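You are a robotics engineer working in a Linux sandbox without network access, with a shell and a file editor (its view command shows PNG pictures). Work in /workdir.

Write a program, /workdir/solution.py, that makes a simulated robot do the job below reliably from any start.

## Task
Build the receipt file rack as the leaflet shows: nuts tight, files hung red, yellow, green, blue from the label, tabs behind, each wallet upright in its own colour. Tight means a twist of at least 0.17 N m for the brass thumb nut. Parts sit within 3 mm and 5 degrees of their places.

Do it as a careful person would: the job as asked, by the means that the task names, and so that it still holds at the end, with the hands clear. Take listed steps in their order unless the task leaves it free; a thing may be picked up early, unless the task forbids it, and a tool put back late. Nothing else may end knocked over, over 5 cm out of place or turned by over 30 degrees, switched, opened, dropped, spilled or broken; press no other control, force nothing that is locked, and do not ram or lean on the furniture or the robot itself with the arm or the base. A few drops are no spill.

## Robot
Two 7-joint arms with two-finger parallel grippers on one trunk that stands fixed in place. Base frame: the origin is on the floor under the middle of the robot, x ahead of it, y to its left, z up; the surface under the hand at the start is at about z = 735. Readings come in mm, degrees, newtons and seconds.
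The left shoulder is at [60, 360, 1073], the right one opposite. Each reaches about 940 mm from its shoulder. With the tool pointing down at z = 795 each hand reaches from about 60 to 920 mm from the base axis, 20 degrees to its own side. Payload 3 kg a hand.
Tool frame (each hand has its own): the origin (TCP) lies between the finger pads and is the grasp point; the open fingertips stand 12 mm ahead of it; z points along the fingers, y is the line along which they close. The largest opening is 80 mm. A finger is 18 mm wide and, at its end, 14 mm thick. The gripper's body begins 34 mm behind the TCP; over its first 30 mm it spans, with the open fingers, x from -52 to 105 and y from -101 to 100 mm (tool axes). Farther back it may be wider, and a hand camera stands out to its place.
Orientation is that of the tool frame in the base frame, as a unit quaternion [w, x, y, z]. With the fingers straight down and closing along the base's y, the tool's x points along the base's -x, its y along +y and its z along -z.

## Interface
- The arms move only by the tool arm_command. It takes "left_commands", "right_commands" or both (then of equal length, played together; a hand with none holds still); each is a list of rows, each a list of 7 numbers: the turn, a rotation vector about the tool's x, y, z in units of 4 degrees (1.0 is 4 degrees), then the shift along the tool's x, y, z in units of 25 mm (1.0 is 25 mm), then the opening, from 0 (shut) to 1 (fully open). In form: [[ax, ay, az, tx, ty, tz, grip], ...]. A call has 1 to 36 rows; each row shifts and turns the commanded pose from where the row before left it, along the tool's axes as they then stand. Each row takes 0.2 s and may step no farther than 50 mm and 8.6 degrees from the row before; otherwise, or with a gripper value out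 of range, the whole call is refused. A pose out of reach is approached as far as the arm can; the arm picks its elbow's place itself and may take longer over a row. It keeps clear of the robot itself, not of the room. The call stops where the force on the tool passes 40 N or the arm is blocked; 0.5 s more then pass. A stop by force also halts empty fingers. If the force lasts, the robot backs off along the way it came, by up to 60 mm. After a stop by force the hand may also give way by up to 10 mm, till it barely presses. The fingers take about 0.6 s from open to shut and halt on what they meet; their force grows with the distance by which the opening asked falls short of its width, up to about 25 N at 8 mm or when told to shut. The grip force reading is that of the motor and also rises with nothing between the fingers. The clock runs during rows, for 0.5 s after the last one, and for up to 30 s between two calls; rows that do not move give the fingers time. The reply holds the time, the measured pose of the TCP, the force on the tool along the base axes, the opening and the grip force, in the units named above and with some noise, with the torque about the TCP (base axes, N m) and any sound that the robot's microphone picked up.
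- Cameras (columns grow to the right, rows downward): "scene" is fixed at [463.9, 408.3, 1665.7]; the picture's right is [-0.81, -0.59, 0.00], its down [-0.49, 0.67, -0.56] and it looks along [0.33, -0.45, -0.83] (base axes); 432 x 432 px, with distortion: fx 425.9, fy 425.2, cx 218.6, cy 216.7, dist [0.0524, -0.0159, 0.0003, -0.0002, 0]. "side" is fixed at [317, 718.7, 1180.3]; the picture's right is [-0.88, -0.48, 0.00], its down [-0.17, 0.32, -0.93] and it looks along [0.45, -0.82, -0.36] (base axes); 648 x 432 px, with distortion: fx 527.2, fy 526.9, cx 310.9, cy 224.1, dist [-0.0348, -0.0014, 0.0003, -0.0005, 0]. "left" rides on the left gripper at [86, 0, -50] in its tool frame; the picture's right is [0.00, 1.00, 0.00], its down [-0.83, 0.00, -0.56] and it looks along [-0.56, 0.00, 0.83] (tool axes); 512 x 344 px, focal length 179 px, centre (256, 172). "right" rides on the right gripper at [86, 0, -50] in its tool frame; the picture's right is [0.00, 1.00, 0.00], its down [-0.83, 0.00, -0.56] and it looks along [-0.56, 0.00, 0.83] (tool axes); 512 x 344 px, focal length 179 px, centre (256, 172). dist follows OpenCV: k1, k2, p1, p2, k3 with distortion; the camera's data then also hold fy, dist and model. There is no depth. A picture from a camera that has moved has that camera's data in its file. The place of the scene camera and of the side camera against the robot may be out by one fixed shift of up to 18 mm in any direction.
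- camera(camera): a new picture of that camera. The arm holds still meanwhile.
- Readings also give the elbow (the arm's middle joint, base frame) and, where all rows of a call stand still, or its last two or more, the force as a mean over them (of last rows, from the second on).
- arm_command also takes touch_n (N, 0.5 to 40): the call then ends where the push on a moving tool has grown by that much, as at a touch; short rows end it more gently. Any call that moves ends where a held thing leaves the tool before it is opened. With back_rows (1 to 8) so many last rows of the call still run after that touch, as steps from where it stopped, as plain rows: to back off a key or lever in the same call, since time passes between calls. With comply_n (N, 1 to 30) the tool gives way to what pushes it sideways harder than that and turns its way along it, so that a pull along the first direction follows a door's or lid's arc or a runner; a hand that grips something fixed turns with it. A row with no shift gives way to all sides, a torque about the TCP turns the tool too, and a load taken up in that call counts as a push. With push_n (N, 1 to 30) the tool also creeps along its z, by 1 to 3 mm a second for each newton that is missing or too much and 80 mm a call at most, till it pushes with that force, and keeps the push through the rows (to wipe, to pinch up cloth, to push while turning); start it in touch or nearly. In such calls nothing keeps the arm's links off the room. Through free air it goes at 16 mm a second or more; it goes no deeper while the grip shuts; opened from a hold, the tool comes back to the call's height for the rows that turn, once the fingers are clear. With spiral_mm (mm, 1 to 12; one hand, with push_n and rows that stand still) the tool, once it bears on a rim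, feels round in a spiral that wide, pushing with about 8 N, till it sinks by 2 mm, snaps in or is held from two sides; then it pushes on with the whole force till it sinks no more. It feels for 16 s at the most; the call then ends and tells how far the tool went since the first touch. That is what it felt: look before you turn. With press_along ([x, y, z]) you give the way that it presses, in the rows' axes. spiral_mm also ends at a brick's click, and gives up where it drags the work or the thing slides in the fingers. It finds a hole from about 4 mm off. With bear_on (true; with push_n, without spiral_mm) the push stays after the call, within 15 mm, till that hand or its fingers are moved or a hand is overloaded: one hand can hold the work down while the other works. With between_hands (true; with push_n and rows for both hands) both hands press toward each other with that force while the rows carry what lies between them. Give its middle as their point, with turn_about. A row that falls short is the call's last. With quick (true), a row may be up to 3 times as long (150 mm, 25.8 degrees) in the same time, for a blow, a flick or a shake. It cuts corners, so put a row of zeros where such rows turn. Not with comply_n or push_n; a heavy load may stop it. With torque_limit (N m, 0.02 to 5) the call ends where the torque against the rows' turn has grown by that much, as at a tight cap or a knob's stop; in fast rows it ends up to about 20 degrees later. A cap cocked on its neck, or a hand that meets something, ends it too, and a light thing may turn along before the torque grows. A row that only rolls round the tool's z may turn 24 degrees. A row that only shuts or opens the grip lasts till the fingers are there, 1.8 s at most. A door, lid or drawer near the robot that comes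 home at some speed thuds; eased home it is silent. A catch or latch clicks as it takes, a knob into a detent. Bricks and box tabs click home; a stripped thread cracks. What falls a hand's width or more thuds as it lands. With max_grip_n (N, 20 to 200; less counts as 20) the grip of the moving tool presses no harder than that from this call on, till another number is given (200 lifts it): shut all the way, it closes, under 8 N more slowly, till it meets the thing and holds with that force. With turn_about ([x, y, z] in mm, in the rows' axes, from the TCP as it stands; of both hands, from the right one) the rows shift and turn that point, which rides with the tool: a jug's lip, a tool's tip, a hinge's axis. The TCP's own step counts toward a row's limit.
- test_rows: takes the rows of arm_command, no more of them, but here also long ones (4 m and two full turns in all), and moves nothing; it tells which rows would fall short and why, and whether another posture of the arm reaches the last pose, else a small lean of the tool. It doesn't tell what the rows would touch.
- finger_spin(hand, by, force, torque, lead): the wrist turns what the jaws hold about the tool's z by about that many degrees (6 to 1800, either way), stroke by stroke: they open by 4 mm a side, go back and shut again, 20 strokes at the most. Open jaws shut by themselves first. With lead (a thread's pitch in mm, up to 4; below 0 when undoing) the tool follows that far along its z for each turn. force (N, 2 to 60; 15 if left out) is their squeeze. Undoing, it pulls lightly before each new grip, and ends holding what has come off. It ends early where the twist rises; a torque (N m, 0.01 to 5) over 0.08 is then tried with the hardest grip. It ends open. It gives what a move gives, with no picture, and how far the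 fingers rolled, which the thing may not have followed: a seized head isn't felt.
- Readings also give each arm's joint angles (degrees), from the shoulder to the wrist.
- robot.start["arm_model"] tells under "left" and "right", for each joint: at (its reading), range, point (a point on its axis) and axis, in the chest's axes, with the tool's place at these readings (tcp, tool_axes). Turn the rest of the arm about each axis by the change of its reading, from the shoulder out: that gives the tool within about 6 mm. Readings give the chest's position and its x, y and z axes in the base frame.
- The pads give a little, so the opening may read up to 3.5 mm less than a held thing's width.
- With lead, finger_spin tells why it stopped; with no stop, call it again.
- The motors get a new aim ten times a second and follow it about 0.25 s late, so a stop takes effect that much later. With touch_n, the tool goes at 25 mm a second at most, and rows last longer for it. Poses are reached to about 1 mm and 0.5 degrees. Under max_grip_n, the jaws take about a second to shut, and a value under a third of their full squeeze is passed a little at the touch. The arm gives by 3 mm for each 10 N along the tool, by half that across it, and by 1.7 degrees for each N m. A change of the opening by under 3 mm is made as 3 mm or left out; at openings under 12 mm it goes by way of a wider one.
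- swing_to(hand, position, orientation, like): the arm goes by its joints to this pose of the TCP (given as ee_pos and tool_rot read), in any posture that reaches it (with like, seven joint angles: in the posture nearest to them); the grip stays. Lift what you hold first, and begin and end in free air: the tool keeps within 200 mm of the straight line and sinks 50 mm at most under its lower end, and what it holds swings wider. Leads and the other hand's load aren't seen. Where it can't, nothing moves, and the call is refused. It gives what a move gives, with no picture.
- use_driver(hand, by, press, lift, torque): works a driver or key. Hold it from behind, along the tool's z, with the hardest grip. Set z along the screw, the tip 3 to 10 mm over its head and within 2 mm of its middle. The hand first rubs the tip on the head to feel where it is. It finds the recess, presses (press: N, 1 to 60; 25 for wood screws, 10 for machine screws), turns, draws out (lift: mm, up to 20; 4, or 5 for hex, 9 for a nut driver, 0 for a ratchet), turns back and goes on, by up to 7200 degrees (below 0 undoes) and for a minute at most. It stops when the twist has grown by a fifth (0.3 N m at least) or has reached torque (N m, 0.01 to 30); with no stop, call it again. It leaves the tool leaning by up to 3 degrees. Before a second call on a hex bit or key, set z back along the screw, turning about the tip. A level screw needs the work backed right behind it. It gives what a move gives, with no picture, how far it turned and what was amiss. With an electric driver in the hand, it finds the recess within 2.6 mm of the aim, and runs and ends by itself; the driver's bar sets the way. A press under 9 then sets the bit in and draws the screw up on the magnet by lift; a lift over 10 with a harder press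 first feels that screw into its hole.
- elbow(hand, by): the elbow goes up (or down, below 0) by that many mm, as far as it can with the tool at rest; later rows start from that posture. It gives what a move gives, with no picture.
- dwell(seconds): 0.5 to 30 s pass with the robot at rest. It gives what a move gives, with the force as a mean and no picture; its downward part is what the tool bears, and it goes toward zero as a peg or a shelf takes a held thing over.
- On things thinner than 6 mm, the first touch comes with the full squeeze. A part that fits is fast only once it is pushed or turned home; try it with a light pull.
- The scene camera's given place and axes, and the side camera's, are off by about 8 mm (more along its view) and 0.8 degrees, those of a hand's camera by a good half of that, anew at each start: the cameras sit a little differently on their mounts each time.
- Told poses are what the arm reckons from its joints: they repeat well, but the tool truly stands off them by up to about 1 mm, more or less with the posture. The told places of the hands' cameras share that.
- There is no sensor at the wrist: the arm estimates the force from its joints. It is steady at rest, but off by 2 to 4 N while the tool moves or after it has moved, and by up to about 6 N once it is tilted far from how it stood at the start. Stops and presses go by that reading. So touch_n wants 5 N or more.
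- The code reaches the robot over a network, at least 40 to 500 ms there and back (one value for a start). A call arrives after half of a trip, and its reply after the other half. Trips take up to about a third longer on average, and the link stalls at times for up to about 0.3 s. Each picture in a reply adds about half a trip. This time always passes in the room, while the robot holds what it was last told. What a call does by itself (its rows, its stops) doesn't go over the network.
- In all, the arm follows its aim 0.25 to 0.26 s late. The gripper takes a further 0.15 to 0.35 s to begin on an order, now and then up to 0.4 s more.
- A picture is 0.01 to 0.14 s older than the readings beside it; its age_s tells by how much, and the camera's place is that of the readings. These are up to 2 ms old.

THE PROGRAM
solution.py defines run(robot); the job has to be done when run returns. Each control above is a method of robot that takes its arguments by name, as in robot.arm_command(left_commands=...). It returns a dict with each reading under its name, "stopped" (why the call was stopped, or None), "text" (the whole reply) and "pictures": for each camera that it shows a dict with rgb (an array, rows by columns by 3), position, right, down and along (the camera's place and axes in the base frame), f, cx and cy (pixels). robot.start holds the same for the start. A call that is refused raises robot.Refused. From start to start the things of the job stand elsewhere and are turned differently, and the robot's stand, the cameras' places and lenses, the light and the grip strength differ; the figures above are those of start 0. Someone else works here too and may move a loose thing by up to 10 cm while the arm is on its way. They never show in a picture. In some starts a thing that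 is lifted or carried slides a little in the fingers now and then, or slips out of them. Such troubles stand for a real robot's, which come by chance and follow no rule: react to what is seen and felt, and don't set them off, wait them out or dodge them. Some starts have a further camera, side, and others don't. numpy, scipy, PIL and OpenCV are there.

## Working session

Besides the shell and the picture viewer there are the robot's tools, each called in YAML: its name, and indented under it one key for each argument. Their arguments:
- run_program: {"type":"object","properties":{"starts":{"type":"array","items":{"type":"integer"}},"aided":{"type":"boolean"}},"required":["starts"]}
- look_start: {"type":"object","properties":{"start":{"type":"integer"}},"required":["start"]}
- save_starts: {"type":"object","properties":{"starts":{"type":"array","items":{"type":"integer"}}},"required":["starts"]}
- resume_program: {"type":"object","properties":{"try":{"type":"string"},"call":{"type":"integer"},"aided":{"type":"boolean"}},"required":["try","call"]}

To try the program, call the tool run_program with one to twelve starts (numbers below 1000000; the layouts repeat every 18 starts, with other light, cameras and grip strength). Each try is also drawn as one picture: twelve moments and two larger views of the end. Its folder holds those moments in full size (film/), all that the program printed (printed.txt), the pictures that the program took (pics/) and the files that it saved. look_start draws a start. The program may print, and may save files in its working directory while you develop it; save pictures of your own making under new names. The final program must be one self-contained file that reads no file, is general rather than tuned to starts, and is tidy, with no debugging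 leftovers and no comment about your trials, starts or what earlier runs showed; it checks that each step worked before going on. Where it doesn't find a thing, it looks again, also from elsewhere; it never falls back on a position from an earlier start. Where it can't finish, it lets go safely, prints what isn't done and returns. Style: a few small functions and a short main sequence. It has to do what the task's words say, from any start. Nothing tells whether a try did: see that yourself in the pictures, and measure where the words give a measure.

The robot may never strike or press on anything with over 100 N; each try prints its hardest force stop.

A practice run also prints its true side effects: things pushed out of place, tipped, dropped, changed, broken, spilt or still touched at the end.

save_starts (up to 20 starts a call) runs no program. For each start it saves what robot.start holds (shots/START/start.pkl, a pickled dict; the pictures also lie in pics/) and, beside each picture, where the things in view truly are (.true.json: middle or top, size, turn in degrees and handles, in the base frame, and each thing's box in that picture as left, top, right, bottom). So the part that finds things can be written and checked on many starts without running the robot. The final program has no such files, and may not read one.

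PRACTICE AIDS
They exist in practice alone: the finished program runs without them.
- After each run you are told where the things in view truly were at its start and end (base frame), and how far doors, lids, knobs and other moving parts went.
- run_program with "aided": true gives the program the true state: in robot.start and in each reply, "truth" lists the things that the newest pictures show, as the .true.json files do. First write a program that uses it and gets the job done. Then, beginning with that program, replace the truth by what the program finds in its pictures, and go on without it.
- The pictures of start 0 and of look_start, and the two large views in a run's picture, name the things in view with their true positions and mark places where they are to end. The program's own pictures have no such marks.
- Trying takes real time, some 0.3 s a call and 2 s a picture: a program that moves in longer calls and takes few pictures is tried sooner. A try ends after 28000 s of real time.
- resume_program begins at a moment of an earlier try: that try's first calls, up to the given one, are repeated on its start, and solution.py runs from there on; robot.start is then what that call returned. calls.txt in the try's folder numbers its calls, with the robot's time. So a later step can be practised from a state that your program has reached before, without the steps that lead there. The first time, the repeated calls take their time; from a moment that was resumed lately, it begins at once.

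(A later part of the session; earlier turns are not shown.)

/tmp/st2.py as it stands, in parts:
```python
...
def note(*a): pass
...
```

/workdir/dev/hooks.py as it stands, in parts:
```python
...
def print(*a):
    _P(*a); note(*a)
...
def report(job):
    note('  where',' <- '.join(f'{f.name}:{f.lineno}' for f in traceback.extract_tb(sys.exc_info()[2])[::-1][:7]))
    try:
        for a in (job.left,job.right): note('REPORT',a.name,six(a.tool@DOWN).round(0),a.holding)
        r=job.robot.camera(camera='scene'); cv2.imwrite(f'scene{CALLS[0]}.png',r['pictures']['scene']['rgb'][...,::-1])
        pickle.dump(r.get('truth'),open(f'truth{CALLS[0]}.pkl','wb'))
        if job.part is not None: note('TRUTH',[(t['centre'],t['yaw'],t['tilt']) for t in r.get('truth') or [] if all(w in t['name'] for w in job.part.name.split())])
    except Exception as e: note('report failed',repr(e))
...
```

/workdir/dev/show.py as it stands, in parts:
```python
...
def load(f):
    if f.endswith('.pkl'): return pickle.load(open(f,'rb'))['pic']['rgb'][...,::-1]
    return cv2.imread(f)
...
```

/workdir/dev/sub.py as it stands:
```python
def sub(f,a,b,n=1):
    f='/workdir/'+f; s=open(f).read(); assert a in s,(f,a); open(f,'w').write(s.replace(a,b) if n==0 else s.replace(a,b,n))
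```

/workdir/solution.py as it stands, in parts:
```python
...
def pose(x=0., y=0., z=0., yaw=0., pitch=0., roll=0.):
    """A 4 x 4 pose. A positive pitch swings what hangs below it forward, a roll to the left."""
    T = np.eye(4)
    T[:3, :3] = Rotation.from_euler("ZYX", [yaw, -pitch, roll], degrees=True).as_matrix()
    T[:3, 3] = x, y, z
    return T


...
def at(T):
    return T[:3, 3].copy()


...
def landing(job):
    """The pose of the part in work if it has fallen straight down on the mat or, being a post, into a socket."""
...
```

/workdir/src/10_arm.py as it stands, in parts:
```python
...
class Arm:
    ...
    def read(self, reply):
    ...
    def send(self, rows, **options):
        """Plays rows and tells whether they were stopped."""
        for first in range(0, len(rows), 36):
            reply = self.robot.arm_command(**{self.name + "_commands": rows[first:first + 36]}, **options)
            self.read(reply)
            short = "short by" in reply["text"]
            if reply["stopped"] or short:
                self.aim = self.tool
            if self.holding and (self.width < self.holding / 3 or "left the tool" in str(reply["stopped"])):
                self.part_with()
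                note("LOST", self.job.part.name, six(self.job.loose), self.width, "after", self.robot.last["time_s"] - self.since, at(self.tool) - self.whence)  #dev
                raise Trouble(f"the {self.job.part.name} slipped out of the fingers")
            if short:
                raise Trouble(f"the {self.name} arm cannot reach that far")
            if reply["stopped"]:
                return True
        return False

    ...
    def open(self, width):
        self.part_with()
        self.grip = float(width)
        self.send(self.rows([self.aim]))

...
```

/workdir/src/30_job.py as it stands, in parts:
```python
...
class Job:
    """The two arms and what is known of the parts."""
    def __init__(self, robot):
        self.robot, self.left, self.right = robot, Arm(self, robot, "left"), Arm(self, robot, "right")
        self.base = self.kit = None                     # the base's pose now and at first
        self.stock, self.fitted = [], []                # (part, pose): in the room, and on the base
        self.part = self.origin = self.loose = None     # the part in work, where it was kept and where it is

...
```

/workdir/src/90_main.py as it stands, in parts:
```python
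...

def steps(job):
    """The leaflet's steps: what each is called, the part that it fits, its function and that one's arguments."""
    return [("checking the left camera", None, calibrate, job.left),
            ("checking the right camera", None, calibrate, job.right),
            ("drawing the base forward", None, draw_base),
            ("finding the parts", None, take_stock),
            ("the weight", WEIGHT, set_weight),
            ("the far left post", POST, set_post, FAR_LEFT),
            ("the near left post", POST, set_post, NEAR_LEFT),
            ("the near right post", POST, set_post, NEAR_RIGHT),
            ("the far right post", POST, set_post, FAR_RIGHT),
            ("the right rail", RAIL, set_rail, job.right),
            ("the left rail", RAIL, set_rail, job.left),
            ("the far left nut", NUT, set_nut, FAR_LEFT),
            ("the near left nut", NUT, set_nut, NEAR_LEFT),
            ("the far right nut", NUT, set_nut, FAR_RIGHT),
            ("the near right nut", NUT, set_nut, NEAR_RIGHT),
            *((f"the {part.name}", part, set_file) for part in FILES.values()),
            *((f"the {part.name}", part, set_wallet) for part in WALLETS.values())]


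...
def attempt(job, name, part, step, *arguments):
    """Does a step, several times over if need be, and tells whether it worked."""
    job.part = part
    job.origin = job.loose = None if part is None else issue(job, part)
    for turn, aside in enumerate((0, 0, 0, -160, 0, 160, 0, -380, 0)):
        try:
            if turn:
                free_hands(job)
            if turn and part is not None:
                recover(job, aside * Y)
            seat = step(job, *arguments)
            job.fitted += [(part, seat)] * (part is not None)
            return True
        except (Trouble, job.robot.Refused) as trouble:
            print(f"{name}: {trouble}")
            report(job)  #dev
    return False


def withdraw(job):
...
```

```bash
cd /workdir; python3 - <<'E'
exec(open('/workdir/dev/sub.py').read())
sub('src/10_arm.py','''            self.read(reply)
            short = "short by" in reply["text"]
''','''            self.read(reply)
            self.job.clock, short = reply["time_s"], "short by" in reply["text"]
''')
sub('src/30_job.py','''        self.base = self.kit = None   ''','''        self.clock = robot.start["time_s"]
        self.base = self.kit = None   ''')
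sub('src/90_main.py','''def steps(job):''','''PATIENCE = 1200.        # seconds after which a step is not begun anew


def steps(job):''')
sub('src/90_main.py','''    job.part = part
''','''    job.part, began = part, job.clock
''')
sub('src/90_main.py','''            report(job)  #dev
    return False''','''            report(job)  #dev
        if job.clock > began + PATIENCE:
            break
    return False''')
E
dev/build.sh final; diff /tmp/final_1625.py solution.py; awk 'length>120' solution.py | wc -l; grep -c "note(\|#dev\|pickle\|open(f" solution.py; cp solution.py /tmp/final_1808.py
python3 - <<'E'
import pickle,glob,sys
sys.path.insert(0,'/workdir')
import solution as S, numpy as np
st=pickle.load(open(sorted(glob.glob('/workdir/shots/*/start.pkl'))[0],'rb'))
class R: start=st; Refused=RuntimeError
j=S.Job(R); print(j.clock)
j.base=j.kit=S.pose(772,14,766); j.part=S.POST; j.origin=S.pose(885,-168,896)
for p in ((885,-168,968),(854,-92,960),(800,0,960),(690,120,902)):
    j.loose=S.pose(*p); print(p,S.at(S.landing(j)))
E
```

```text
1922 solution.py
162c162
<             short = "short by" in reply["text"]
---
>             self.job.clock, short = reply["time_s"], "short by" in reply["text"]
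587a588
>         self.clock = robot.start["time_s"]
1821a1823,1832
> def landing(job):
>     """The pose of the part in work if it has fallen straight down on the mat or, being a post, into a socket."""
>     (x, y, z), fall = np.abs(at(inv(job.base) @ job.loose)), 0
>     if x > 100 or y > 125:
>         fall = job.loose[2, 3] - job.origin[2, 3]
>     elif job.part is POST and np.hypot(x - FAR_LEFT[0], y - FAR_LEFT[1]) < 8:
>         fall = z - POST_TOP
>     return moved(job.loose, -max(0, fall) * Z)
> 
> 
1823a1835
>     job.loose = landing(job)
1843a1856,1858
> PATIENCE = 1200.        # seconds after which a step is not begun anew
> 
> 
1875c1890
<     job.part = part
---
>     job.part, began = part, job.clock
1887a1903,1904
>         if job.clock > began + PATIENCE:
>             break
0
0
0.0
(885, -168, 968) [ 885. -168.  896.]
(854, -92, 960) [854. -92. 902.]
(800, 0, 960) [800.   0. 960.]
(690, 120, 902) [690. 120. 902.]
```

run_program:
  starts: [191,192,193,194,195,196,197,198,199,200,201,202]

```text
start 191: the program ran to its end; ended at 1920 s after 977 calls; force stops 0; side effects: none; picture: runs/086_start191/film.png
truly, at the start (base frame, mm): granite weight middle [638.0, -258.0, 759.0], turned -114.0 degrees; square post middle [720.0, -168.0, 826.0], turned -90.0 degrees; square post middle [775.0, -168.0, 826.0], turned -90.0 degrees; square post middle [830.0, -168.0, 826.0], turned -90.0 degrees; square post middle [885.0, -168.0, 826.0], turned -90.0 degrees; file rail middle [610.0, 14.0, 755.0], turned -90.0 degrees; file rail middle [657.0, 14.0, 755.0], turned -90.0 degrees; red receipt file middle [795.0, 287.0, 817.0], turned 0.0 degrees; red paper wallet middle [810.0, -283.0, 812.0], turned 0.0 degrees; yellow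 receipt file middle [795.0, 419.0, 817.0], turned 0.0 degrees; yellow paper wallet middle [810.0, -387.0, 812.0], turned 0.0 degrees; green receipt file middle [795.0, 221.0, 817.0], turned 0.0 degrees; green paper wallet middle [810.0, -231.0, 812.0], turned 0.0 degrees; blue receipt file middle [795.0, 353.0, 817.0], turned 0.0 degrees; blue paper wallet middle [810.0, -335.0, 812.0], turned 0.0 degrees; brass thumb nut middle [630.0, 379.0, 751.0], turned -90.0 degrees
truly, at the end (base frame, mm): granite weight middle [802.0, 12.0, 765.0], turned -90.0 degrees; square post middle [854.0, 119.0, 832.0], turned -92.0 degrees; square post middle [690.0, 119.0, 832.0], turned -93.0 degrees; square post middle [690.0, -93.0, 832.0], turned -93.0 degrees; square post middle [854.0, -93.0, 832.0], turned -92.0 degrees; file rail middle [771.0, -94.0, 905.0], turned -179.0 degrees; file rail middle [772.0, 119.0, 905.0], turned 1.0 degrees; red receipt file middle [720.0, 13.0, 863.0], turned -90.0 degrees; red paper wallet middle [720.0, 13.0, 862.0], turned 90.0 degrees; yellow receipt file middle [755.0, 13.0, 863.0], turned -90.0 degrees; yellow paper wallet middle [755.0, 15.0, 862.0], turned 91.0 degrees; green receipt file middle [789.0, 12.0, 863.0], turned -90.0 degrees; green paper wallet middle [788.0, 13.0, 862.0], turned 91.0 degrees; blue receipt file middle [822.0, 11.0, 863.0], turned -90.0 degrees; blue paper wallet middle [822.0, 12.0, 862.0], turned 90.0 degrees; brass thumb nut middle [690.0, -93.0, 915.0], turned -44.0 degrees
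the weight: the weight slipped out of the fingers
The rack is built.

start 192: the program ran to its end; ended at 1900 s after 877 calls; force stops 0; side effects: none; picture: runs/086_start192/film.png
truly, at the start (base frame, mm): granite weight middle [640.0, -326.0, 759.0], turned -90.0 degrees; square post middle [720.0, -218.0, 826.0], turned -90.0 degrees; square post middle [775.0, -218.0, 826.0], turned -90.0 degrees; square post middle [830.0, -218.0, 826.0], turned -90.0 degrees; square post middle [885.0, -218.0, 826.0], turned -90.0 degrees; file rail middle [610.0, -36.0, 755.0], turned -90.0 degrees; file rail middle [657.0, -36.0, 755.0], turned -90.0 degrees; red receipt file middle [795.0, 237.0, 817.0], turned 0.0 degrees; red paper wallet middle [810.0, -333.0, 812.0], turned 0.0 degrees; yellow receipt file middle [795.0, 369.0, 817.0], turned 0.0 degrees; yellow paper wallet middle [810.0, -437.0, 812.0], turned 0.0 degrees; green receipt file middle [795.0, 171.0, 817.0], turned 0.0 degrees; green paper wallet middle [810.0, -281.0, 812.0], turned 0.0 degrees; blue receipt file middle [795.0, 303.0, 817.0], turned 0.0 degrees; blue paper wallet middle [810.0, -385.0, 812.0], turned 0.0 degrees; brass thumb nut middle [630.0, 329.0, 751.0], turned -90.0 degrees
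truly, at the end (base frame, mm): granite weight middle [802.0, -37.0, 765.0], turned 90.0 degrees; square post middle [855.0, 69.0, 832.0], turned -92.0 degrees; square post middle [691.0, 69.0, 832.0], turned -93.0 degrees; square post middle [691.0, -143.0, 832.0], turned -93.0 degrees; square post middle [854.0, -143.0, 832.0], turned -91.0 degrees; file rail middle [772.0, -143.0, 905.0], turned -179.0 degrees; file rail middle [772.0, 69.0, 905.0], turned 1.0 degrees; red receipt file middle [721.0, -36.0, 863.0], turned -90.0 degrees; red paper wallet middle [721.0, -37.0, 862.0], turned 90.0 degrees; yellow receipt file middle [757.0, -38.0, 863.0], turned -90.0 degrees; yellow paper wallet middle [757.0, -36.0, 862.0], turned 90.0 degrees; green receipt file middle [789.0, -38.0, 863.0], turned -90.0 degrees; green paper wallet middle [789.0, -37.0, 862.0], turned 90.0 degrees; blue receipt file middle [823.0, -37.0, 863.0], turned -90.0 degrees; blue paper wallet middle [824.0, -36.0, 862.0], turned 90.0 degrees; brass thumb nut middle [691.0, -143.0, 915.0], turned -51.0 degrees
The rack is built.

start 193: the program ran to its end; ended at 1536 s after 898 calls; force stops 0; side effects: none; picture: runs/086_start193/film.png
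truly, at the start (base frame, mm): granite weight middle [615.0, -300.0, 759.0], turned -134.0 degrees; square post middle [720.0, -218.0, 826.0], turned -90.0 degrees; square post middle [775.0, -218.0, 826.0], turned -90.0 degrees; square post middle [830.0, -218.0, 826.0], turned -90.0 degrees; square post middle [885.0, -218.0, 826.0], turned -90.0 degrees; file rail middle [610.0, -36.0, 755.0], turned -90.0 degrees; file rail middle [657.0, -36.0, 755.0], turned -90.0 degrees; red receipt file middle [795.0, 237.0, 817.0], turned 0.0 degrees; red paper wallet middle [810.0, -333.0, 812.0], turned 0.0 degrees; yellow receipt file middle [795.0, 369.0, 817.0], turned 0.0 degrees; yellow paper wallet middle [810.0, -437.0, 812.0], turned 0.0 degrees; green receipt file middle [795.0, 171.0, 817.0], turned 0.0 degrees; green paper wallet middle [810.0, -281.0, 812.0], turned 0.0 degrees; blue receipt file middle [795.0, 303.0, 817.0], turned 0.0 degrees; blue paper wallet middle [810.0, -385.0, 812.0], turned 0.0 degrees; brass thumb nut middle [630.0, 329.0, 751.0], turned -90.0 degrees
truly, at the end (base frame, mm): granite weight middle [803.0, -39.0, 765.0], turned -90.0 degrees; square post middle [855.0, 66.0, 832.0], turned -93.0 degrees; square post middle [690.0, 67.0, 832.0], turned -93.0 degrees; square post middle [690.0, -145.0, 832.0], turned -93.0 degrees; square post middle [854.0, -146.0, 832.0], turned -92.0 degrees; file rail middle [771.0, -145.0, 905.0], turned -179.0 degrees; file rail middle [773.0, 67.0, 905.0], turned 1.0 degrees; red receipt file middle [720.0, -39.0, 863.0], turned -90.0 degrees; red paper wallet middle [721.0, -39.0, 862.0], turned 90.0 degrees; yellow receipt file middle [755.0, -39.0, 863.0], turned -90.0 degrees;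 yellow paper wallet middle [755.0, -39.0, 862.0], turned 90.0 degrees; green receipt file middle [788.0, -40.0, 863.0], turned -90.0 degrees; green paper wallet middle [788.0, -39.0, 862.0], turned 90.0 degrees; blue receipt file middle [822.0, -39.0, 863.0], turned -90.0 degrees; blue paper wallet middle [822.0, -40.0, 862.0], turned 90.0 degrees; brass thumb nut middle [854.0, -146.0, 915.0], turned -54.0 degrees
The rack is built.

start 194: the program ran to its end; ended at 2221 s after 1077 calls; force stops 0; side effects: none; picture: runs/086_start194/film.png
truly, at the start (base frame, mm): granite weight middle [673.0, -292.0, 759.0], turned 99.0 degrees; square post middle [720.0, -168.0, 826.0], turned -90.0 degrees; square post middle [775.0, -168.0, 826.0], turned -90.0 degrees; square post middle [830.0, -168.0, 826.0], turned -90.0 degrees; square post middle [885.0, -168.0, 826.0], turned -90.0 degrees; file rail middle [610.0, 14.0, 755.0], turned -90.0 degrees; file rail middle [657.0, 14.0, 755.0], turned -90.0 degrees; red receipt file middle [795.0, 287.0, 817.0], turned 0.0 degrees; red paper wallet middle [810.0, -283.0, 812.0], turned 0.0 degrees; yellow receipt file middle [795.0, 419.0, 817.0], turned 0.0 degrees; yellow paper wallet middle [810.0, -387.0, 812.0], turned 0.0 degrees; green receipt file middle [795.0, 221.0, 817.0], turned 0.0 degrees; green paper wallet middle [810.0, -231.0, 812.0], turned 0.0 degrees; blue receipt file middle [795.0, 353.0, 817.0], turned 0.0 degrees; blue paper wallet middle [810.0, -335.0, 812.0], turned 0.0 degrees; brass thumb nut middle [630.0, 379.0, 751.0], turned -90.0 degrees
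truly, at the end (base frame, mm): granite weight middle [803.0, 12.0, 765.0], turned -90.0 degrees; square post middle [855.0, 118.0, 832.0], turned -91.0 degrees; square post middle [691.0, 119.0, 832.0], turned -93.0 degrees; square post middle [690.0, -93.0, 832.0], turned -93.0 degrees; square post middle [854.0, -94.0, 832.0], turned -92.0 degrees; file rail middle [771.0, -94.0, 905.0], turned -179.0 degrees; file rail middle [773.0, 118.0, 905.0], turned 1.0 degrees; red receipt file middle [722.0, 12.0, 863.0], turned -91.0 degrees; red paper wallet middle [722.0, 12.0, 862.0], turned 89.0 degrees; yellow receipt file middle [756.0, 12.0, 863.0], turned -90.0 degrees; yellow paper wallet middle [757.0, 12.0, 862.0], turned 89.0 degrees; green receipt file middle [789.0, 12.0, 863.0], turned -90.0 degrees; green paper wallet middle [790.0, 12.0, 862.0], turned 90.0 degrees; blue receipt file middle [824.0, 12.0, 863.0], turned -90.0 degrees; blue paper wallet middle [824.0, 11.0, 862.0], turned 89.0 degrees; brass thumb nut middle [690.0, -93.0, 915.0], turned -40.0 degrees
the weight: a part is not where it was seen
The rack is built.

start 195: the program ran to its end; ended at 1646 s after 883 calls; force stops 0; side effects: none; picture: runs/086_start195/film.png
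truly, at the start (base frame, mm): granite weight middle [627.0, -383.0, 759.0], turned -169.0 degrees; square post middle [720.0, -168.0, 826.0], turned -90.0 degrees; square post middle [775.0, -168.0, 826.0], turned -90.0 degrees; square post middle [830.0, -168.0, 826.0], turned -90.0 degrees; square post middle [885.0, -168.0, 826.0], turned -90.0 degrees; file rail middle [610.0, 14.0, 755.0], turned -90.0 degrees; file rail middle [657.0, 14.0, 755.0], turned -90.0 degrees; red receipt file middle [795.0, 287.0, 817.0], turned 0.0 degrees; red paper wallet middle [810.0, -283.0, 812.0], turned 0.0 degrees; yellow receipt file middle [795.0, 419.0, 817.0], turned 0.0 degrees; yellow paper wallet middle [810.0, -387.0, 812.0], turned 0.0 degrees; green receipt file middle [795.0, 221.0, 817.0], turned 0.0 degrees; green paper wallet middle [810.0, -231.0, 812.0], turned 0.0 degrees; blue receipt file middle [795.0, 353.0, 817.0], turned 0.0 degrees; blue paper wallet middle [810.0, -335.0, 812.0], turned 0.0 degrees; brass thumb nut middle [630.0, 397.0, 751.0], turned -14.0 degrees
truly, at the end (base frame, mm): granite weight middle [802.0, 12.0, 765.0], turned -91.0 degrees; square post middle [855.0, 118.0, 832.0], turned -91.0 degrees; square post middle [692.0, 119.0, 832.0], turned -93.0 degrees; square post middle [690.0, -93.0, 832.0], turned -93.0 degrees; square post middle [854.0, -94.0, 832.0], turned -93.0 degrees; file rail middle [771.0, -93.0, 905.0], turned -180.0 degrees; file rail middle [773.0, 118.0, 905.0], turned 0.0 degrees; red receipt file middle [722.0, 12.0, 863.0], turned -91.0 degrees; red paper wallet middle [722.0, 12.0, 862.0], turned 90.0 degrees; yellow receipt file middle [756.0, 13.0, 863.0], turned -91.0 degrees; yellow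 paper wallet middle [757.0, 13.0, 862.0], turned 90.0 degrees; green receipt file middle [789.0, 11.0, 863.0], turned -91.0 degrees; green paper wallet middle [789.0, 12.0, 862.0], turned 89.0 degrees; blue receipt file middle [823.0, 11.0, 863.0], turned -91.0 degrees; blue paper wallet middle [824.0, 10.0, 862.0], turned 89.0 degrees; brass thumb nut middle [692.0, 119.0, 915.0], turned -10.0 degrees
The rack is built.

start 196: the program ran to its end; ended at 1595 s after 868 calls; force stops 0; side effects: none; picture: runs/086_start196/film.png
truly, at the start (base frame, mm): granite weight middle [613.0, -387.0, 759.0], turned -24.0 degrees; square post middle [720.0, -218.0, 826.0], turned -90.0 degrees; square post middle [775.0, -218.0, 826.0], turned -90.0 degrees; square post middle [830.0, -218.0, 826.0], turned -90.0 degrees; square post middle [885.0, -218.0, 826.0], turned -90.0 degrees; file rail middle [610.0, -36.0, 755.0], turned -90.0 degrees; file rail middle [657.0, -36.0, 755.0], turned -90.0 degrees; red receipt file middle [795.0, 237.0, 817.0], turned 0.0 degrees; red paper wallet middle [810.0, -333.0, 812.0], turned 0.0 degrees; yellow receipt file middle [795.0, 369.0, 817.0], turned 0.0 degrees; yellow paper wallet middle [810.0, -437.0, 812.0], turned 0.0 degrees; green receipt file middle [795.0, 171.0, 817.0], turned 0.0 degrees; green paper wallet middle [810.0, -281.0, 812.0], turned 0.0 degrees; blue receipt file middle [795.0, 303.0, 817.0], turned 0.0 degrees; blue paper wallet middle [810.0, -385.0, 812.0], turned 0.0 degrees; brass thumb nut middle [630.0, 329.0, 751.0], turned -90.0 degrees
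truly, at the end (base frame, mm): granite weight middle [802.0, -38.0, 765.0], turned 90.0 degrees; square post middle [854.0, 68.0, 832.0], turned -93.0 degrees; square post middle [690.0, 68.0, 832.0], turned -93.0 degrees; square post middle [690.0, -144.0, 832.0], turned -93.0 degrees; square post middle [854.0, -144.0, 832.0], turned -92.0 degrees; file rail middle [772.0, -144.0, 905.0], turned -179.0 degrees; file rail middle [773.0, 68.0, 905.0], turned 1.0 degrees; red receipt file middle [721.0, -39.0, 863.0], turned -90.0 degrees; red paper wallet middle [721.0, -38.0, 862.0], turned 90.0 degrees; yellow receipt file middle [756.0, -38.0, 863.0], turned -90.0 degrees; yellow paper wallet middle [755.0, -39.0, 862.0], turned 90.0 degrees; green receipt file middle [788.0, -38.0, 863.0], turned -90.0 degrees; green paper wallet middle [789.0, -38.0, 862.0], turned 90.0 degrees; blue receipt file middle [823.0, -40.0, 863.0], turned -90.0 degrees; blue paper wallet middle [823.0, -38.0, 862.0], turned 90.0 degrees; brass thumb nut middle [854.0, -144.0, 915.0], turned -55.0 degrees
The rack is built.

start 197: the program ran to its end; ended at 1799 s after 1055 calls; force stops 0; side effects: none; picture: runs/086_start197/film.png
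truly, at the start (base frame, mm): granite weight middle [626.0, -394.0, 759.0], turned 60.0 degrees; square post middle [720.0, -218.0, 826.0], turned -90.0 degrees; square post middle [775.0, -218.0, 826.0], turned -90.0 degrees; square post middle [830.0, -218.0, 826.0], turned -90.0 degrees; square post middle [885.0, -218.0, 826.0], turned -90.0 degrees; file rail middle [610.0, -36.0, 755.0], turned -90.0 degrees; file rail middle [657.0, -36.0, 755.0], turned -90.0 degrees; red receipt file middle [795.0, 237.0, 817.0], turned 0.0 degrees; red paper wallet middle [810.0, -333.0, 812.0], turned 0.0 degrees; yellow receipt file middle [795.0, 369.0, 817.0], turned 0.0 degrees; yellow paper wallet middle [810.0, -437.0, 812.0], turned 0.0 degrees; green receipt file middle [795.0, 171.0, 817.0], turned 0.0 degrees; green paper wallet middle [810.0, -281.0, 812.0], turned 0.0 degrees; blue receipt file middle [795.0, 303.0, 817.0], turned 0.0 degrees; blue paper wallet middle [810.0, -385.0, 812.0], turned 0.0 degrees; brass thumb nut middle [610.0, 324.0, 751.0], turned -97.0 degrees
truly, at the end (base frame, mm): granite weight middle [802.0, -37.0, 765.0], turned 90.0 degrees; square post middle [854.0, 68.0, 832.0], turned -92.0 degrees; square post middle [691.0, 69.0, 832.0], turned -93.0 degrees; square post middle [690.0, -143.0, 832.0], turned -93.0 degrees; square post middle [854.0, -144.0, 832.0], turned -92.0 degrees; file rail middle [771.0, -143.0, 905.0], turned -179.0 degrees; file rail middle [772.0, 69.0, 905.0], turned 1.0 degrees; red receipt file middle [721.0, -37.0, 863.0], turned -90.0 degrees; red paper wallet middle [721.0, -37.0, 862.0], turned 90.0 degrees; yellow receipt file middle [756.0, -37.0, 863.0], turned -90.0 degrees; yellow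 paper wallet middle [755.0, -37.0, 862.0], turned 90.0 degrees; green receipt file middle [789.0, -38.0, 863.0], turned -90.0 degrees; green paper wallet middle [790.0, -38.0, 862.0], turned 90.0 degrees; blue receipt file middle [823.0, -37.0, 863.0], turned -90.0 degrees; blue paper wallet middle [823.0, -37.0, 862.0], turned 90.0 degrees; brass thumb nut middle [854.0, -144.0, 915.0], turned -65.0 degrees
the far left nut: the nut slipped out of the fingers
the near right nut: the nut slipped out of the fingers
The rack is built.

start 198: the program ran to its end; ended at 1953 s after 1032 calls; force stops 0; side effects: none; picture: runs/086_start198/film.png
truly, at the start (base frame, mm): granite weight middle [614.0, -413.0, 759.0], turned -114.0 degrees; square post middle [720.0, -268.0, 826.0], turned -90.0 degrees; square post middle [775.0, -268.0, 826.0], turned -90.0 degrees; square post middle [830.0, -268.0, 826.0], turned -90.0 degrees; square post middle [885.0, -268.0, 826.0], turned -90.0 degrees; file rail middle [610.0, -86.0, 755.0], turned -90.0 degrees; file rail middle [657.0, -86.0, 755.0], turned -90.0 degrees; red receipt file middle [795.0, 187.0, 817.0], turned 0.0 degrees; red paper wallet middle [810.0, -383.0, 812.0], turned 0.0 degrees; yellow receipt file middle [795.0, 319.0, 817.0], turned 0.0 degrees; yellow paper wallet middle [810.0, -487.0, 812.0], turned 0.0 degrees; green receipt file middle [795.0, 121.0, 817.0], turned 0.0 degrees; green paper wallet middle [810.0, -331.0, 812.0], turned 0.0 degrees; blue receipt file middle [795.0, 253.0, 817.0], turned 0.0 degrees; blue paper wallet middle [810.0, -435.0, 812.0], turned 0.0 degrees; brass thumb nut middle [630.0, 279.0, 751.0], turned -90.0 degrees
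truly, at the end (base frame, mm): granite weight middle [802.0, -87.0, 765.0], turned -90.0 degrees; square post middle [855.0, 19.0, 832.0], turned -93.0 degrees; square post middle [691.0, 19.0, 832.0], turned -93.0 degrees; square post middle [690.0, -193.0, 832.0], turned -93.0 degrees; square post middle [854.0, -193.0, 832.0], turned -92.0 degrees; file rail middle [771.0, -193.0, 905.0], turned -179.0 degrees; file rail middle [774.0, 19.0, 905.0], turned 1.0 degrees; red receipt file middle [721.0, -86.0, 863.0], turned -91.0 degrees; red paper wallet middle [721.0, -87.0, 862.0], turned 90.0 degrees; yellow receipt file middle [756.0, -87.0, 863.0], turned -90.0 degrees; yellow paper wallet middle [756.0, -88.0, 862.0], turned 90.0 degrees; green receipt file middle [789.0, -87.0, 863.0], turned -90.0 degrees; green paper wallet middle [789.0, -87.0, 862.0], turned 90.0 degrees; blue receipt file middle [824.0, -87.0, 863.0], turned -90.0 degrees; blue paper wallet middle [823.0, -88.0, 862.0], turned 89.0 degrees; brass thumb nut middle [854.0, -193.0, 915.0], turned -61.0 degrees
the weight: the weight slipped out of the fingers
the green wallet: the green wallet slipped out of the fingers
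the red wallet: the red wallet is not in sight
The rack is built.

start 199: the program ran to its end; ended at 2038 s after 1073 calls; force stops 0; side effects: none; picture: runs/086_start199/film.png
truly, at the start (base frame, mm): granite weight middle [612.0, -281.0, 759.0], turned 171.0 degrees; square post middle [720.0, -168.0, 826.0], turned -90.0 degrees; square post middle [775.0, -168.0, 826.0], turned -90.0 degrees; square post middle [830.0, -168.0, 826.0], turned -90.0 degrees; square post middle [885.0, -168.0, 826.0], turned -90.0 degrees; file rail middle [610.0, 14.0, 755.0], turned -90.0 degrees; file rail middle [657.0, 14.0, 755.0], turned -90.0 degrees; red receipt file middle [795.0, 287.0, 817.0], turned 0.0 degrees; red paper wallet middle [810.0, -283.0, 812.0], turned 0.0 degrees; yellow receipt file middle [795.0, 419.0, 817.0], turned 0.0 degrees; yellow paper wallet middle [810.0, -387.0, 812.0], turned 0.0 degrees; green receipt file middle [795.0, 221.0, 817.0], turned 0.0 degrees; green paper wallet middle [810.0, -231.0, 812.0], turned 0.0 degrees; blue receipt file middle [795.0, 353.0, 817.0], turned 0.0 degrees; blue paper wallet middle [810.0, -335.0, 812.0], turned 0.0 degrees; brass thumb nut middle [630.0, 379.0, 751.0], turned -90.0 degrees
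truly, at the end (base frame, mm): granite weight middle [802.0, 11.0, 765.0], turned -90.0 degrees; square post middle [854.0, 117.0, 832.0], turned -91.0 degrees; square post middle [691.0, 117.0, 832.0], turned -92.0 degrees; square post middle [691.0, -95.0, 832.0], turned -93.0 degrees; square post middle [854.0, -95.0, 832.0], turned -91.0 degrees; file rail middle [771.0, -95.0, 905.0], turned -179.0 degrees; file rail middle [772.0, 117.0, 905.0], turned 1.0 degrees; red receipt file middle [721.0, 11.0, 863.0], turned -90.0 degrees; red paper wallet middle [721.0, 10.0, 862.0], turned 90.0 degrees; yellow receipt file middle [755.0, 11.0, 863.0], turned -90.0 degrees; yellow paper wallet middle [756.0, 11.0, 862.0], turned 90.0 degrees; green receipt file middle [789.0, 10.0, 863.0], turned -90.0 degrees; green paper wallet middle [788.0, 11.0, 862.0], turned 90.0 degrees; blue receipt file middle [824.0, 10.0, 863.0], turned -90.0 degrees; blue paper wallet middle [824.0, 11.0, 862.0], turned 90.0 degrees; brass thumb nut middle [854.0, 117.0, 915.0], turned -79.0 degrees
the yellow file: the yellow file slipped out of the fingers
The rack is built.

start 200: the program ran to its end; ended at 1720 s after 960 calls; force stops 0; side effects: none; picture: runs/086_start200/film.png
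truly, at the start (base frame, mm): granite weight middle [663.0, -397.0, 759.0], turned -99.0 degrees; square post middle [720.0, -268.0, 826.0], turned -90.0 degrees; square post middle [775.0, -268.0, 826.0], turned -90.0 degrees; square post middle [830.0, -268.0, 826.0], turned -90.0 degrees; square post middle [885.0, -268.0, 826.0], turned -90.0 degrees; file rail middle [610.0, -86.0, 755.0], turned -90.0 degrees; file rail middle [657.0, -86.0, 755.0], turned -90.0 degrees; red receipt file middle [795.0, 187.0, 817.0], turned 0.0 degrees; red paper wallet middle [810.0, -383.0, 812.0], turned 0.0 degrees; yellow receipt file middle [795.0, 319.0, 817.0], turned 0.0 degrees; yellow paper wallet middle [810.0, -487.0, 812.0], turned 0.0 degrees; green receipt file middle [795.0, 121.0, 817.0], turned 0.0 degrees; green paper wallet middle [810.0, -331.0, 812.0], turned 0.0 degrees; blue receipt file middle [795.0, 253.0, 817.0], turned 0.0 degrees; blue paper wallet middle [810.0, -435.0, 812.0], turned 0.0 degrees; brass thumb nut middle [639.0, 283.0, 751.0], turned -100.0 degrees
truly, at the end (base frame, mm): granite weight middle [802.0, -88.0, 765.0], turned 90.0 degrees; square post middle [855.0, 18.0, 832.0], turned -93.0 degrees; square post middle [691.0, 19.0, 832.0], turned -93.0 degrees; square post middle [690.0, -193.0, 832.0], turned -93.0 degrees; square post middle [853.0, -194.0, 832.0], turned -93.0 degrees; file rail middle [772.0, -194.0, 905.0], turned -179.0 degrees; file rail middle [774.0, 18.0, 905.0], turned 1.0 degrees; red receipt file middle [721.0, -87.0, 863.0], turned -90.0 degrees; red paper wallet middle [721.0, -87.0, 862.0], turned 90.0 degrees; yellow receipt file middle [755.0, -88.0, 863.0], turned -90.0 degrees; yellow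 paper wallet middle [755.0, -88.0, 862.0], turned 90.0 degrees; green receipt file middle [790.0, -88.0, 863.0], turned -90.0 degrees; green paper wallet middle [790.0, -87.0, 862.0], turned 90.0 degrees; blue receipt file middle [823.0, -89.0, 863.0], turned -90.0 degrees; blue paper wallet middle [825.0, -89.0, 862.0], turned 89.0 degrees; brass thumb nut middle [690.0, -193.0, 915.0], turned -64.0 degrees
The rack is built.

start 201: the program ran to its end; ended at 1867 s after 1072 calls; force stops 1, the hardest at 40 N; side effects: none; picture: runs/086_start201/film.png
truly, at the start (base frame, mm): granite weight middle [672.0, -371.0, 759.0], turned -108.0 degrees; square post middle [720.0, -168.0, 826.0], turned -90.0 degrees; square post middle [775.0, -168.0, 826.0], turned -90.0 degrees; square post middle [830.0, -168.0, 826.0], turned -90.0 degrees; square post middle [885.0, -168.0, 826.0], turned -90.0 degrees; file rail middle [610.0, 14.0, 755.0], turned -90.0 degrees; file rail middle [657.0, 14.0, 755.0], turned -90.0 degrees; red receipt file middle [795.0, 287.0, 817.0], turned 0.0 degrees; red paper wallet middle [810.0, -283.0, 812.0], turned 0.0 degrees; yellow receipt file middle [795.0, 419.0, 817.0], turned 0.0 degrees; yellow paper wallet middle [810.0, -387.0, 812.0], turned 0.0 degrees; green receipt file middle [795.0, 221.0, 817.0], turned 0.0 degrees; green paper wallet middle [810.0, -231.0, 812.0], turned 0.0 degrees; blue receipt file middle [795.0, 353.0, 817.0], turned 0.0 degrees; blue paper wallet middle [810.0, -335.0, 812.0], turned 0.0 degrees; brass thumb nut middle [630.0, 379.0, 751.0], turned -90.0 degrees
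truly, at the end (base frame, mm): granite weight middle [801.0, 10.0, 765.0], turned 90.0 degrees; square post middle [854.0, 116.0, 832.0], turned -92.0 degrees; square post middle [689.0, 116.0, 832.0], turned -92.0 degrees; square post middle [689.0, -96.0, 832.0], turned -93.0 degrees; square post middle [853.0, -96.0, 832.0], turned -93.0 degrees; file rail middle [771.0, -96.0, 905.0], turned -179.0 degrees; file rail middle [772.0, 116.0, 905.0], turned 1.0 degrees; red receipt file middle [720.0, 9.0, 863.0], turned -90.0 degrees; red paper wallet middle [720.0, 9.0, 862.0], turned 90.0 degrees; yellow receipt file middle [755.0, 9.0, 863.0], turned -90.0 degrees; yellow paper wallet middle [756.0, 9.0, 862.0], turned 90.0 degrees; green receipt file middle [788.0, 9.0, 863.0], turned -90.0 degrees; green paper wallet middle [787.0, 10.0, 862.0], turned 90.0 degrees; blue receipt file middle [821.0, 9.0, 863.0], turned -90.0 degrees; blue paper wallet middle [821.0, 9.0, 862.0], turned 90.0 degrees; brass thumb nut middle [689.0, -96.0, 915.0], turned -13.0 degrees
the weight: the weight cannot be got at
the near right nut: the nut slipped out of the fingers
The rack is built.

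start 202: the program ran to its end; ended at 1623 s after 944 calls; force stops 0; side effects: none; picture: runs/086_start202/film.png
truly, at the start (base frame, mm): granite weight middle [645.0, -433.0, 759.0], turned -115.0 degrees; square post middle [720.0, -218.0, 826.0], turned -90.0 degrees; square post middle [775.0, -218.0, 826.0], turned -90.0 degrees; square post middle [830.0, -218.0, 826.0], turned -90.0 degrees; square post middle [885.0, -218.0, 826.0], turned -90.0 degrees; file rail middle [610.0, -36.0, 755.0], turned -90.0 degrees; file rail middle [657.0, -36.0, 755.0], turned -90.0 degrees; red receipt file middle [795.0, 237.0, 817.0], turned 0.0 degrees; red paper wallet middle [810.0, -333.0, 812.0], turned 0.0 degrees; yellow receipt file middle [795.0, 369.0, 817.0], turned 0.0 degrees; yellow paper wallet middle [810.0, -437.0, 812.0], turned 0.0 degrees; green receipt file middle [795.0, 171.0, 817.0], turned 0.0 degrees; green paper wallet middle [810.0, -281.0, 812.0], turned 0.0 degrees; blue receipt file middle [795.0, 303.0, 817.0], turned 0.0 degrees; blue paper wallet middle [810.0, -385.0, 812.0], turned 0.0 degrees; brass thumb nut middle [630.0, 329.0, 751.0], turned -90.0 degrees
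truly, at the end (base frame, mm): granite weight middle [802.0, -39.0, 765.0], turned -90.0 degrees; square post middle [854.0, 67.0, 832.0], turned -92.0 degrees; square post middle [690.0, 67.0, 832.0], turned -93.0 degrees; square post middle [690.0, -145.0, 832.0], turned -93.0 degrees; square post middle [854.0, -145.0, 832.0], turned -92.0 degrees; file rail middle [771.0, -145.0, 905.0], turned -179.0 degrees; file rail middle [772.0, 67.0, 905.0], turned 1.0 degrees; red receipt file middle [721.0, -39.0, 863.0], turned -90.0 degrees; red paper wallet middle [721.0, -38.0, 862.0], turned 90.0 degrees; yellow receipt file middle [755.0, -40.0, 863.0], turned -90.0 degrees; yellow paper wallet middle [755.0, -39.0, 862.0], turned 90.0 degrees; green receipt file middle [790.0, -39.0, 863.0], turned -90.0 degrees; green paper wallet middle [790.0, -39.0, 862.0], turned 90.0 degrees; blue receipt file middle [822.0, -40.0, 863.0], turned -90.0 degrees; blue paper wallet middle [823.0, -39.0, 862.0], turned 90.0 degrees; brass thumb nut middle [690.0, -145.0, 915.0], turned -52.0 degrees
The rack is built.
```

```bash
cd /workdir; cmp solution.py runs/086_start202/solution.py && echo same; ls runs/086_start201/film | tr '\n' ' '; grep -v -E "arm_command$|camera$|swing_to$|test_rows$|elbow$" runs/086_start201/calls.txt | head; cat runs/086_start201/printed.txt
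python3 - <<'E'
import cv2,numpy as np,glob
ims=[]
for s in range(191,203):
    f=sorted(glob.glob(f'runs/086_start{s}/film/*'))
    f=[x for x in f if x.endswith('.png') or x.endswith('.jpg')]
    im=cv2.imread(f[-1]); print(s,f[-1],im.shape)
    im=cv2.resize(im,(500,500),interpolation=cv2.INTER_CUBIC); cv2.putText(im,str(s),(4,20),0,.7,(0,255,255),2); ims.append(im)
cv2.imwrite('v/ends.png',np.vstack([np.hstack(ims[i:i+4]) for i in range(0,12,4)]))
ims=[]
for s in range(191,203):
    f=sorted(glob.glob(f'runs/086_start{s}/pics/*.png'),key=lambda x:int(x.split('/')[-1].split('_')[0]))
    im=cv2.resize(cv2.imread(f[-1]),(512,344))[::-1,::-1].copy(); cv2.putText(im,str(s),(4,20),0,.7,(0,255,255),2); ims.append(im)
cv2.imwrite('v/lasthand.png',np.vstack([np.hstack(ims[i:i+3]) for i in range(0,12,3)]))
E
```

```text
same
00_0s.png 01_46s.png 02_107s.png 03_168s.png 04_260s.png 05_400s.png 06_625s.png 07_782s.png 08_970s.png 09_1198s.png 10_1552s.png 11_1867s.png the weight: the weight cannot be got at
the near right nut: the nut slipped out of the fingers
The rack is built.
191 runs/086_start191/film/11_1920s.png (400, 640, 3)
192 runs/086_start192/film/11_1900s.png (400, 640, 3)
193 runs/086_start193/film/11_1536s.png (400, 640, 3)
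194 runs/086_start194/film/11_2221s.png (400, 640, 3)
195 runs/086_start195/film/11_1646s.png (400, 640, 3)
196 runs/086_start196/film/11_1595s.png (400, 640, 3)
197 runs/086_start197/film/11_1799s.png (400, 640, 3)
198 runs/086_start198/film/11_1953s.png (400, 640, 3)
199 runs/086_start199/film/11_2038s.png (400, 640, 3)
200 runs/086_start200/film/11_1720s.png (400, 640, 3)
201 runs/086_start201/film/11_1867s.png (400, 640, 3)
202 runs/086_start202/film/11_1623s.png (400, 640, 3)
```

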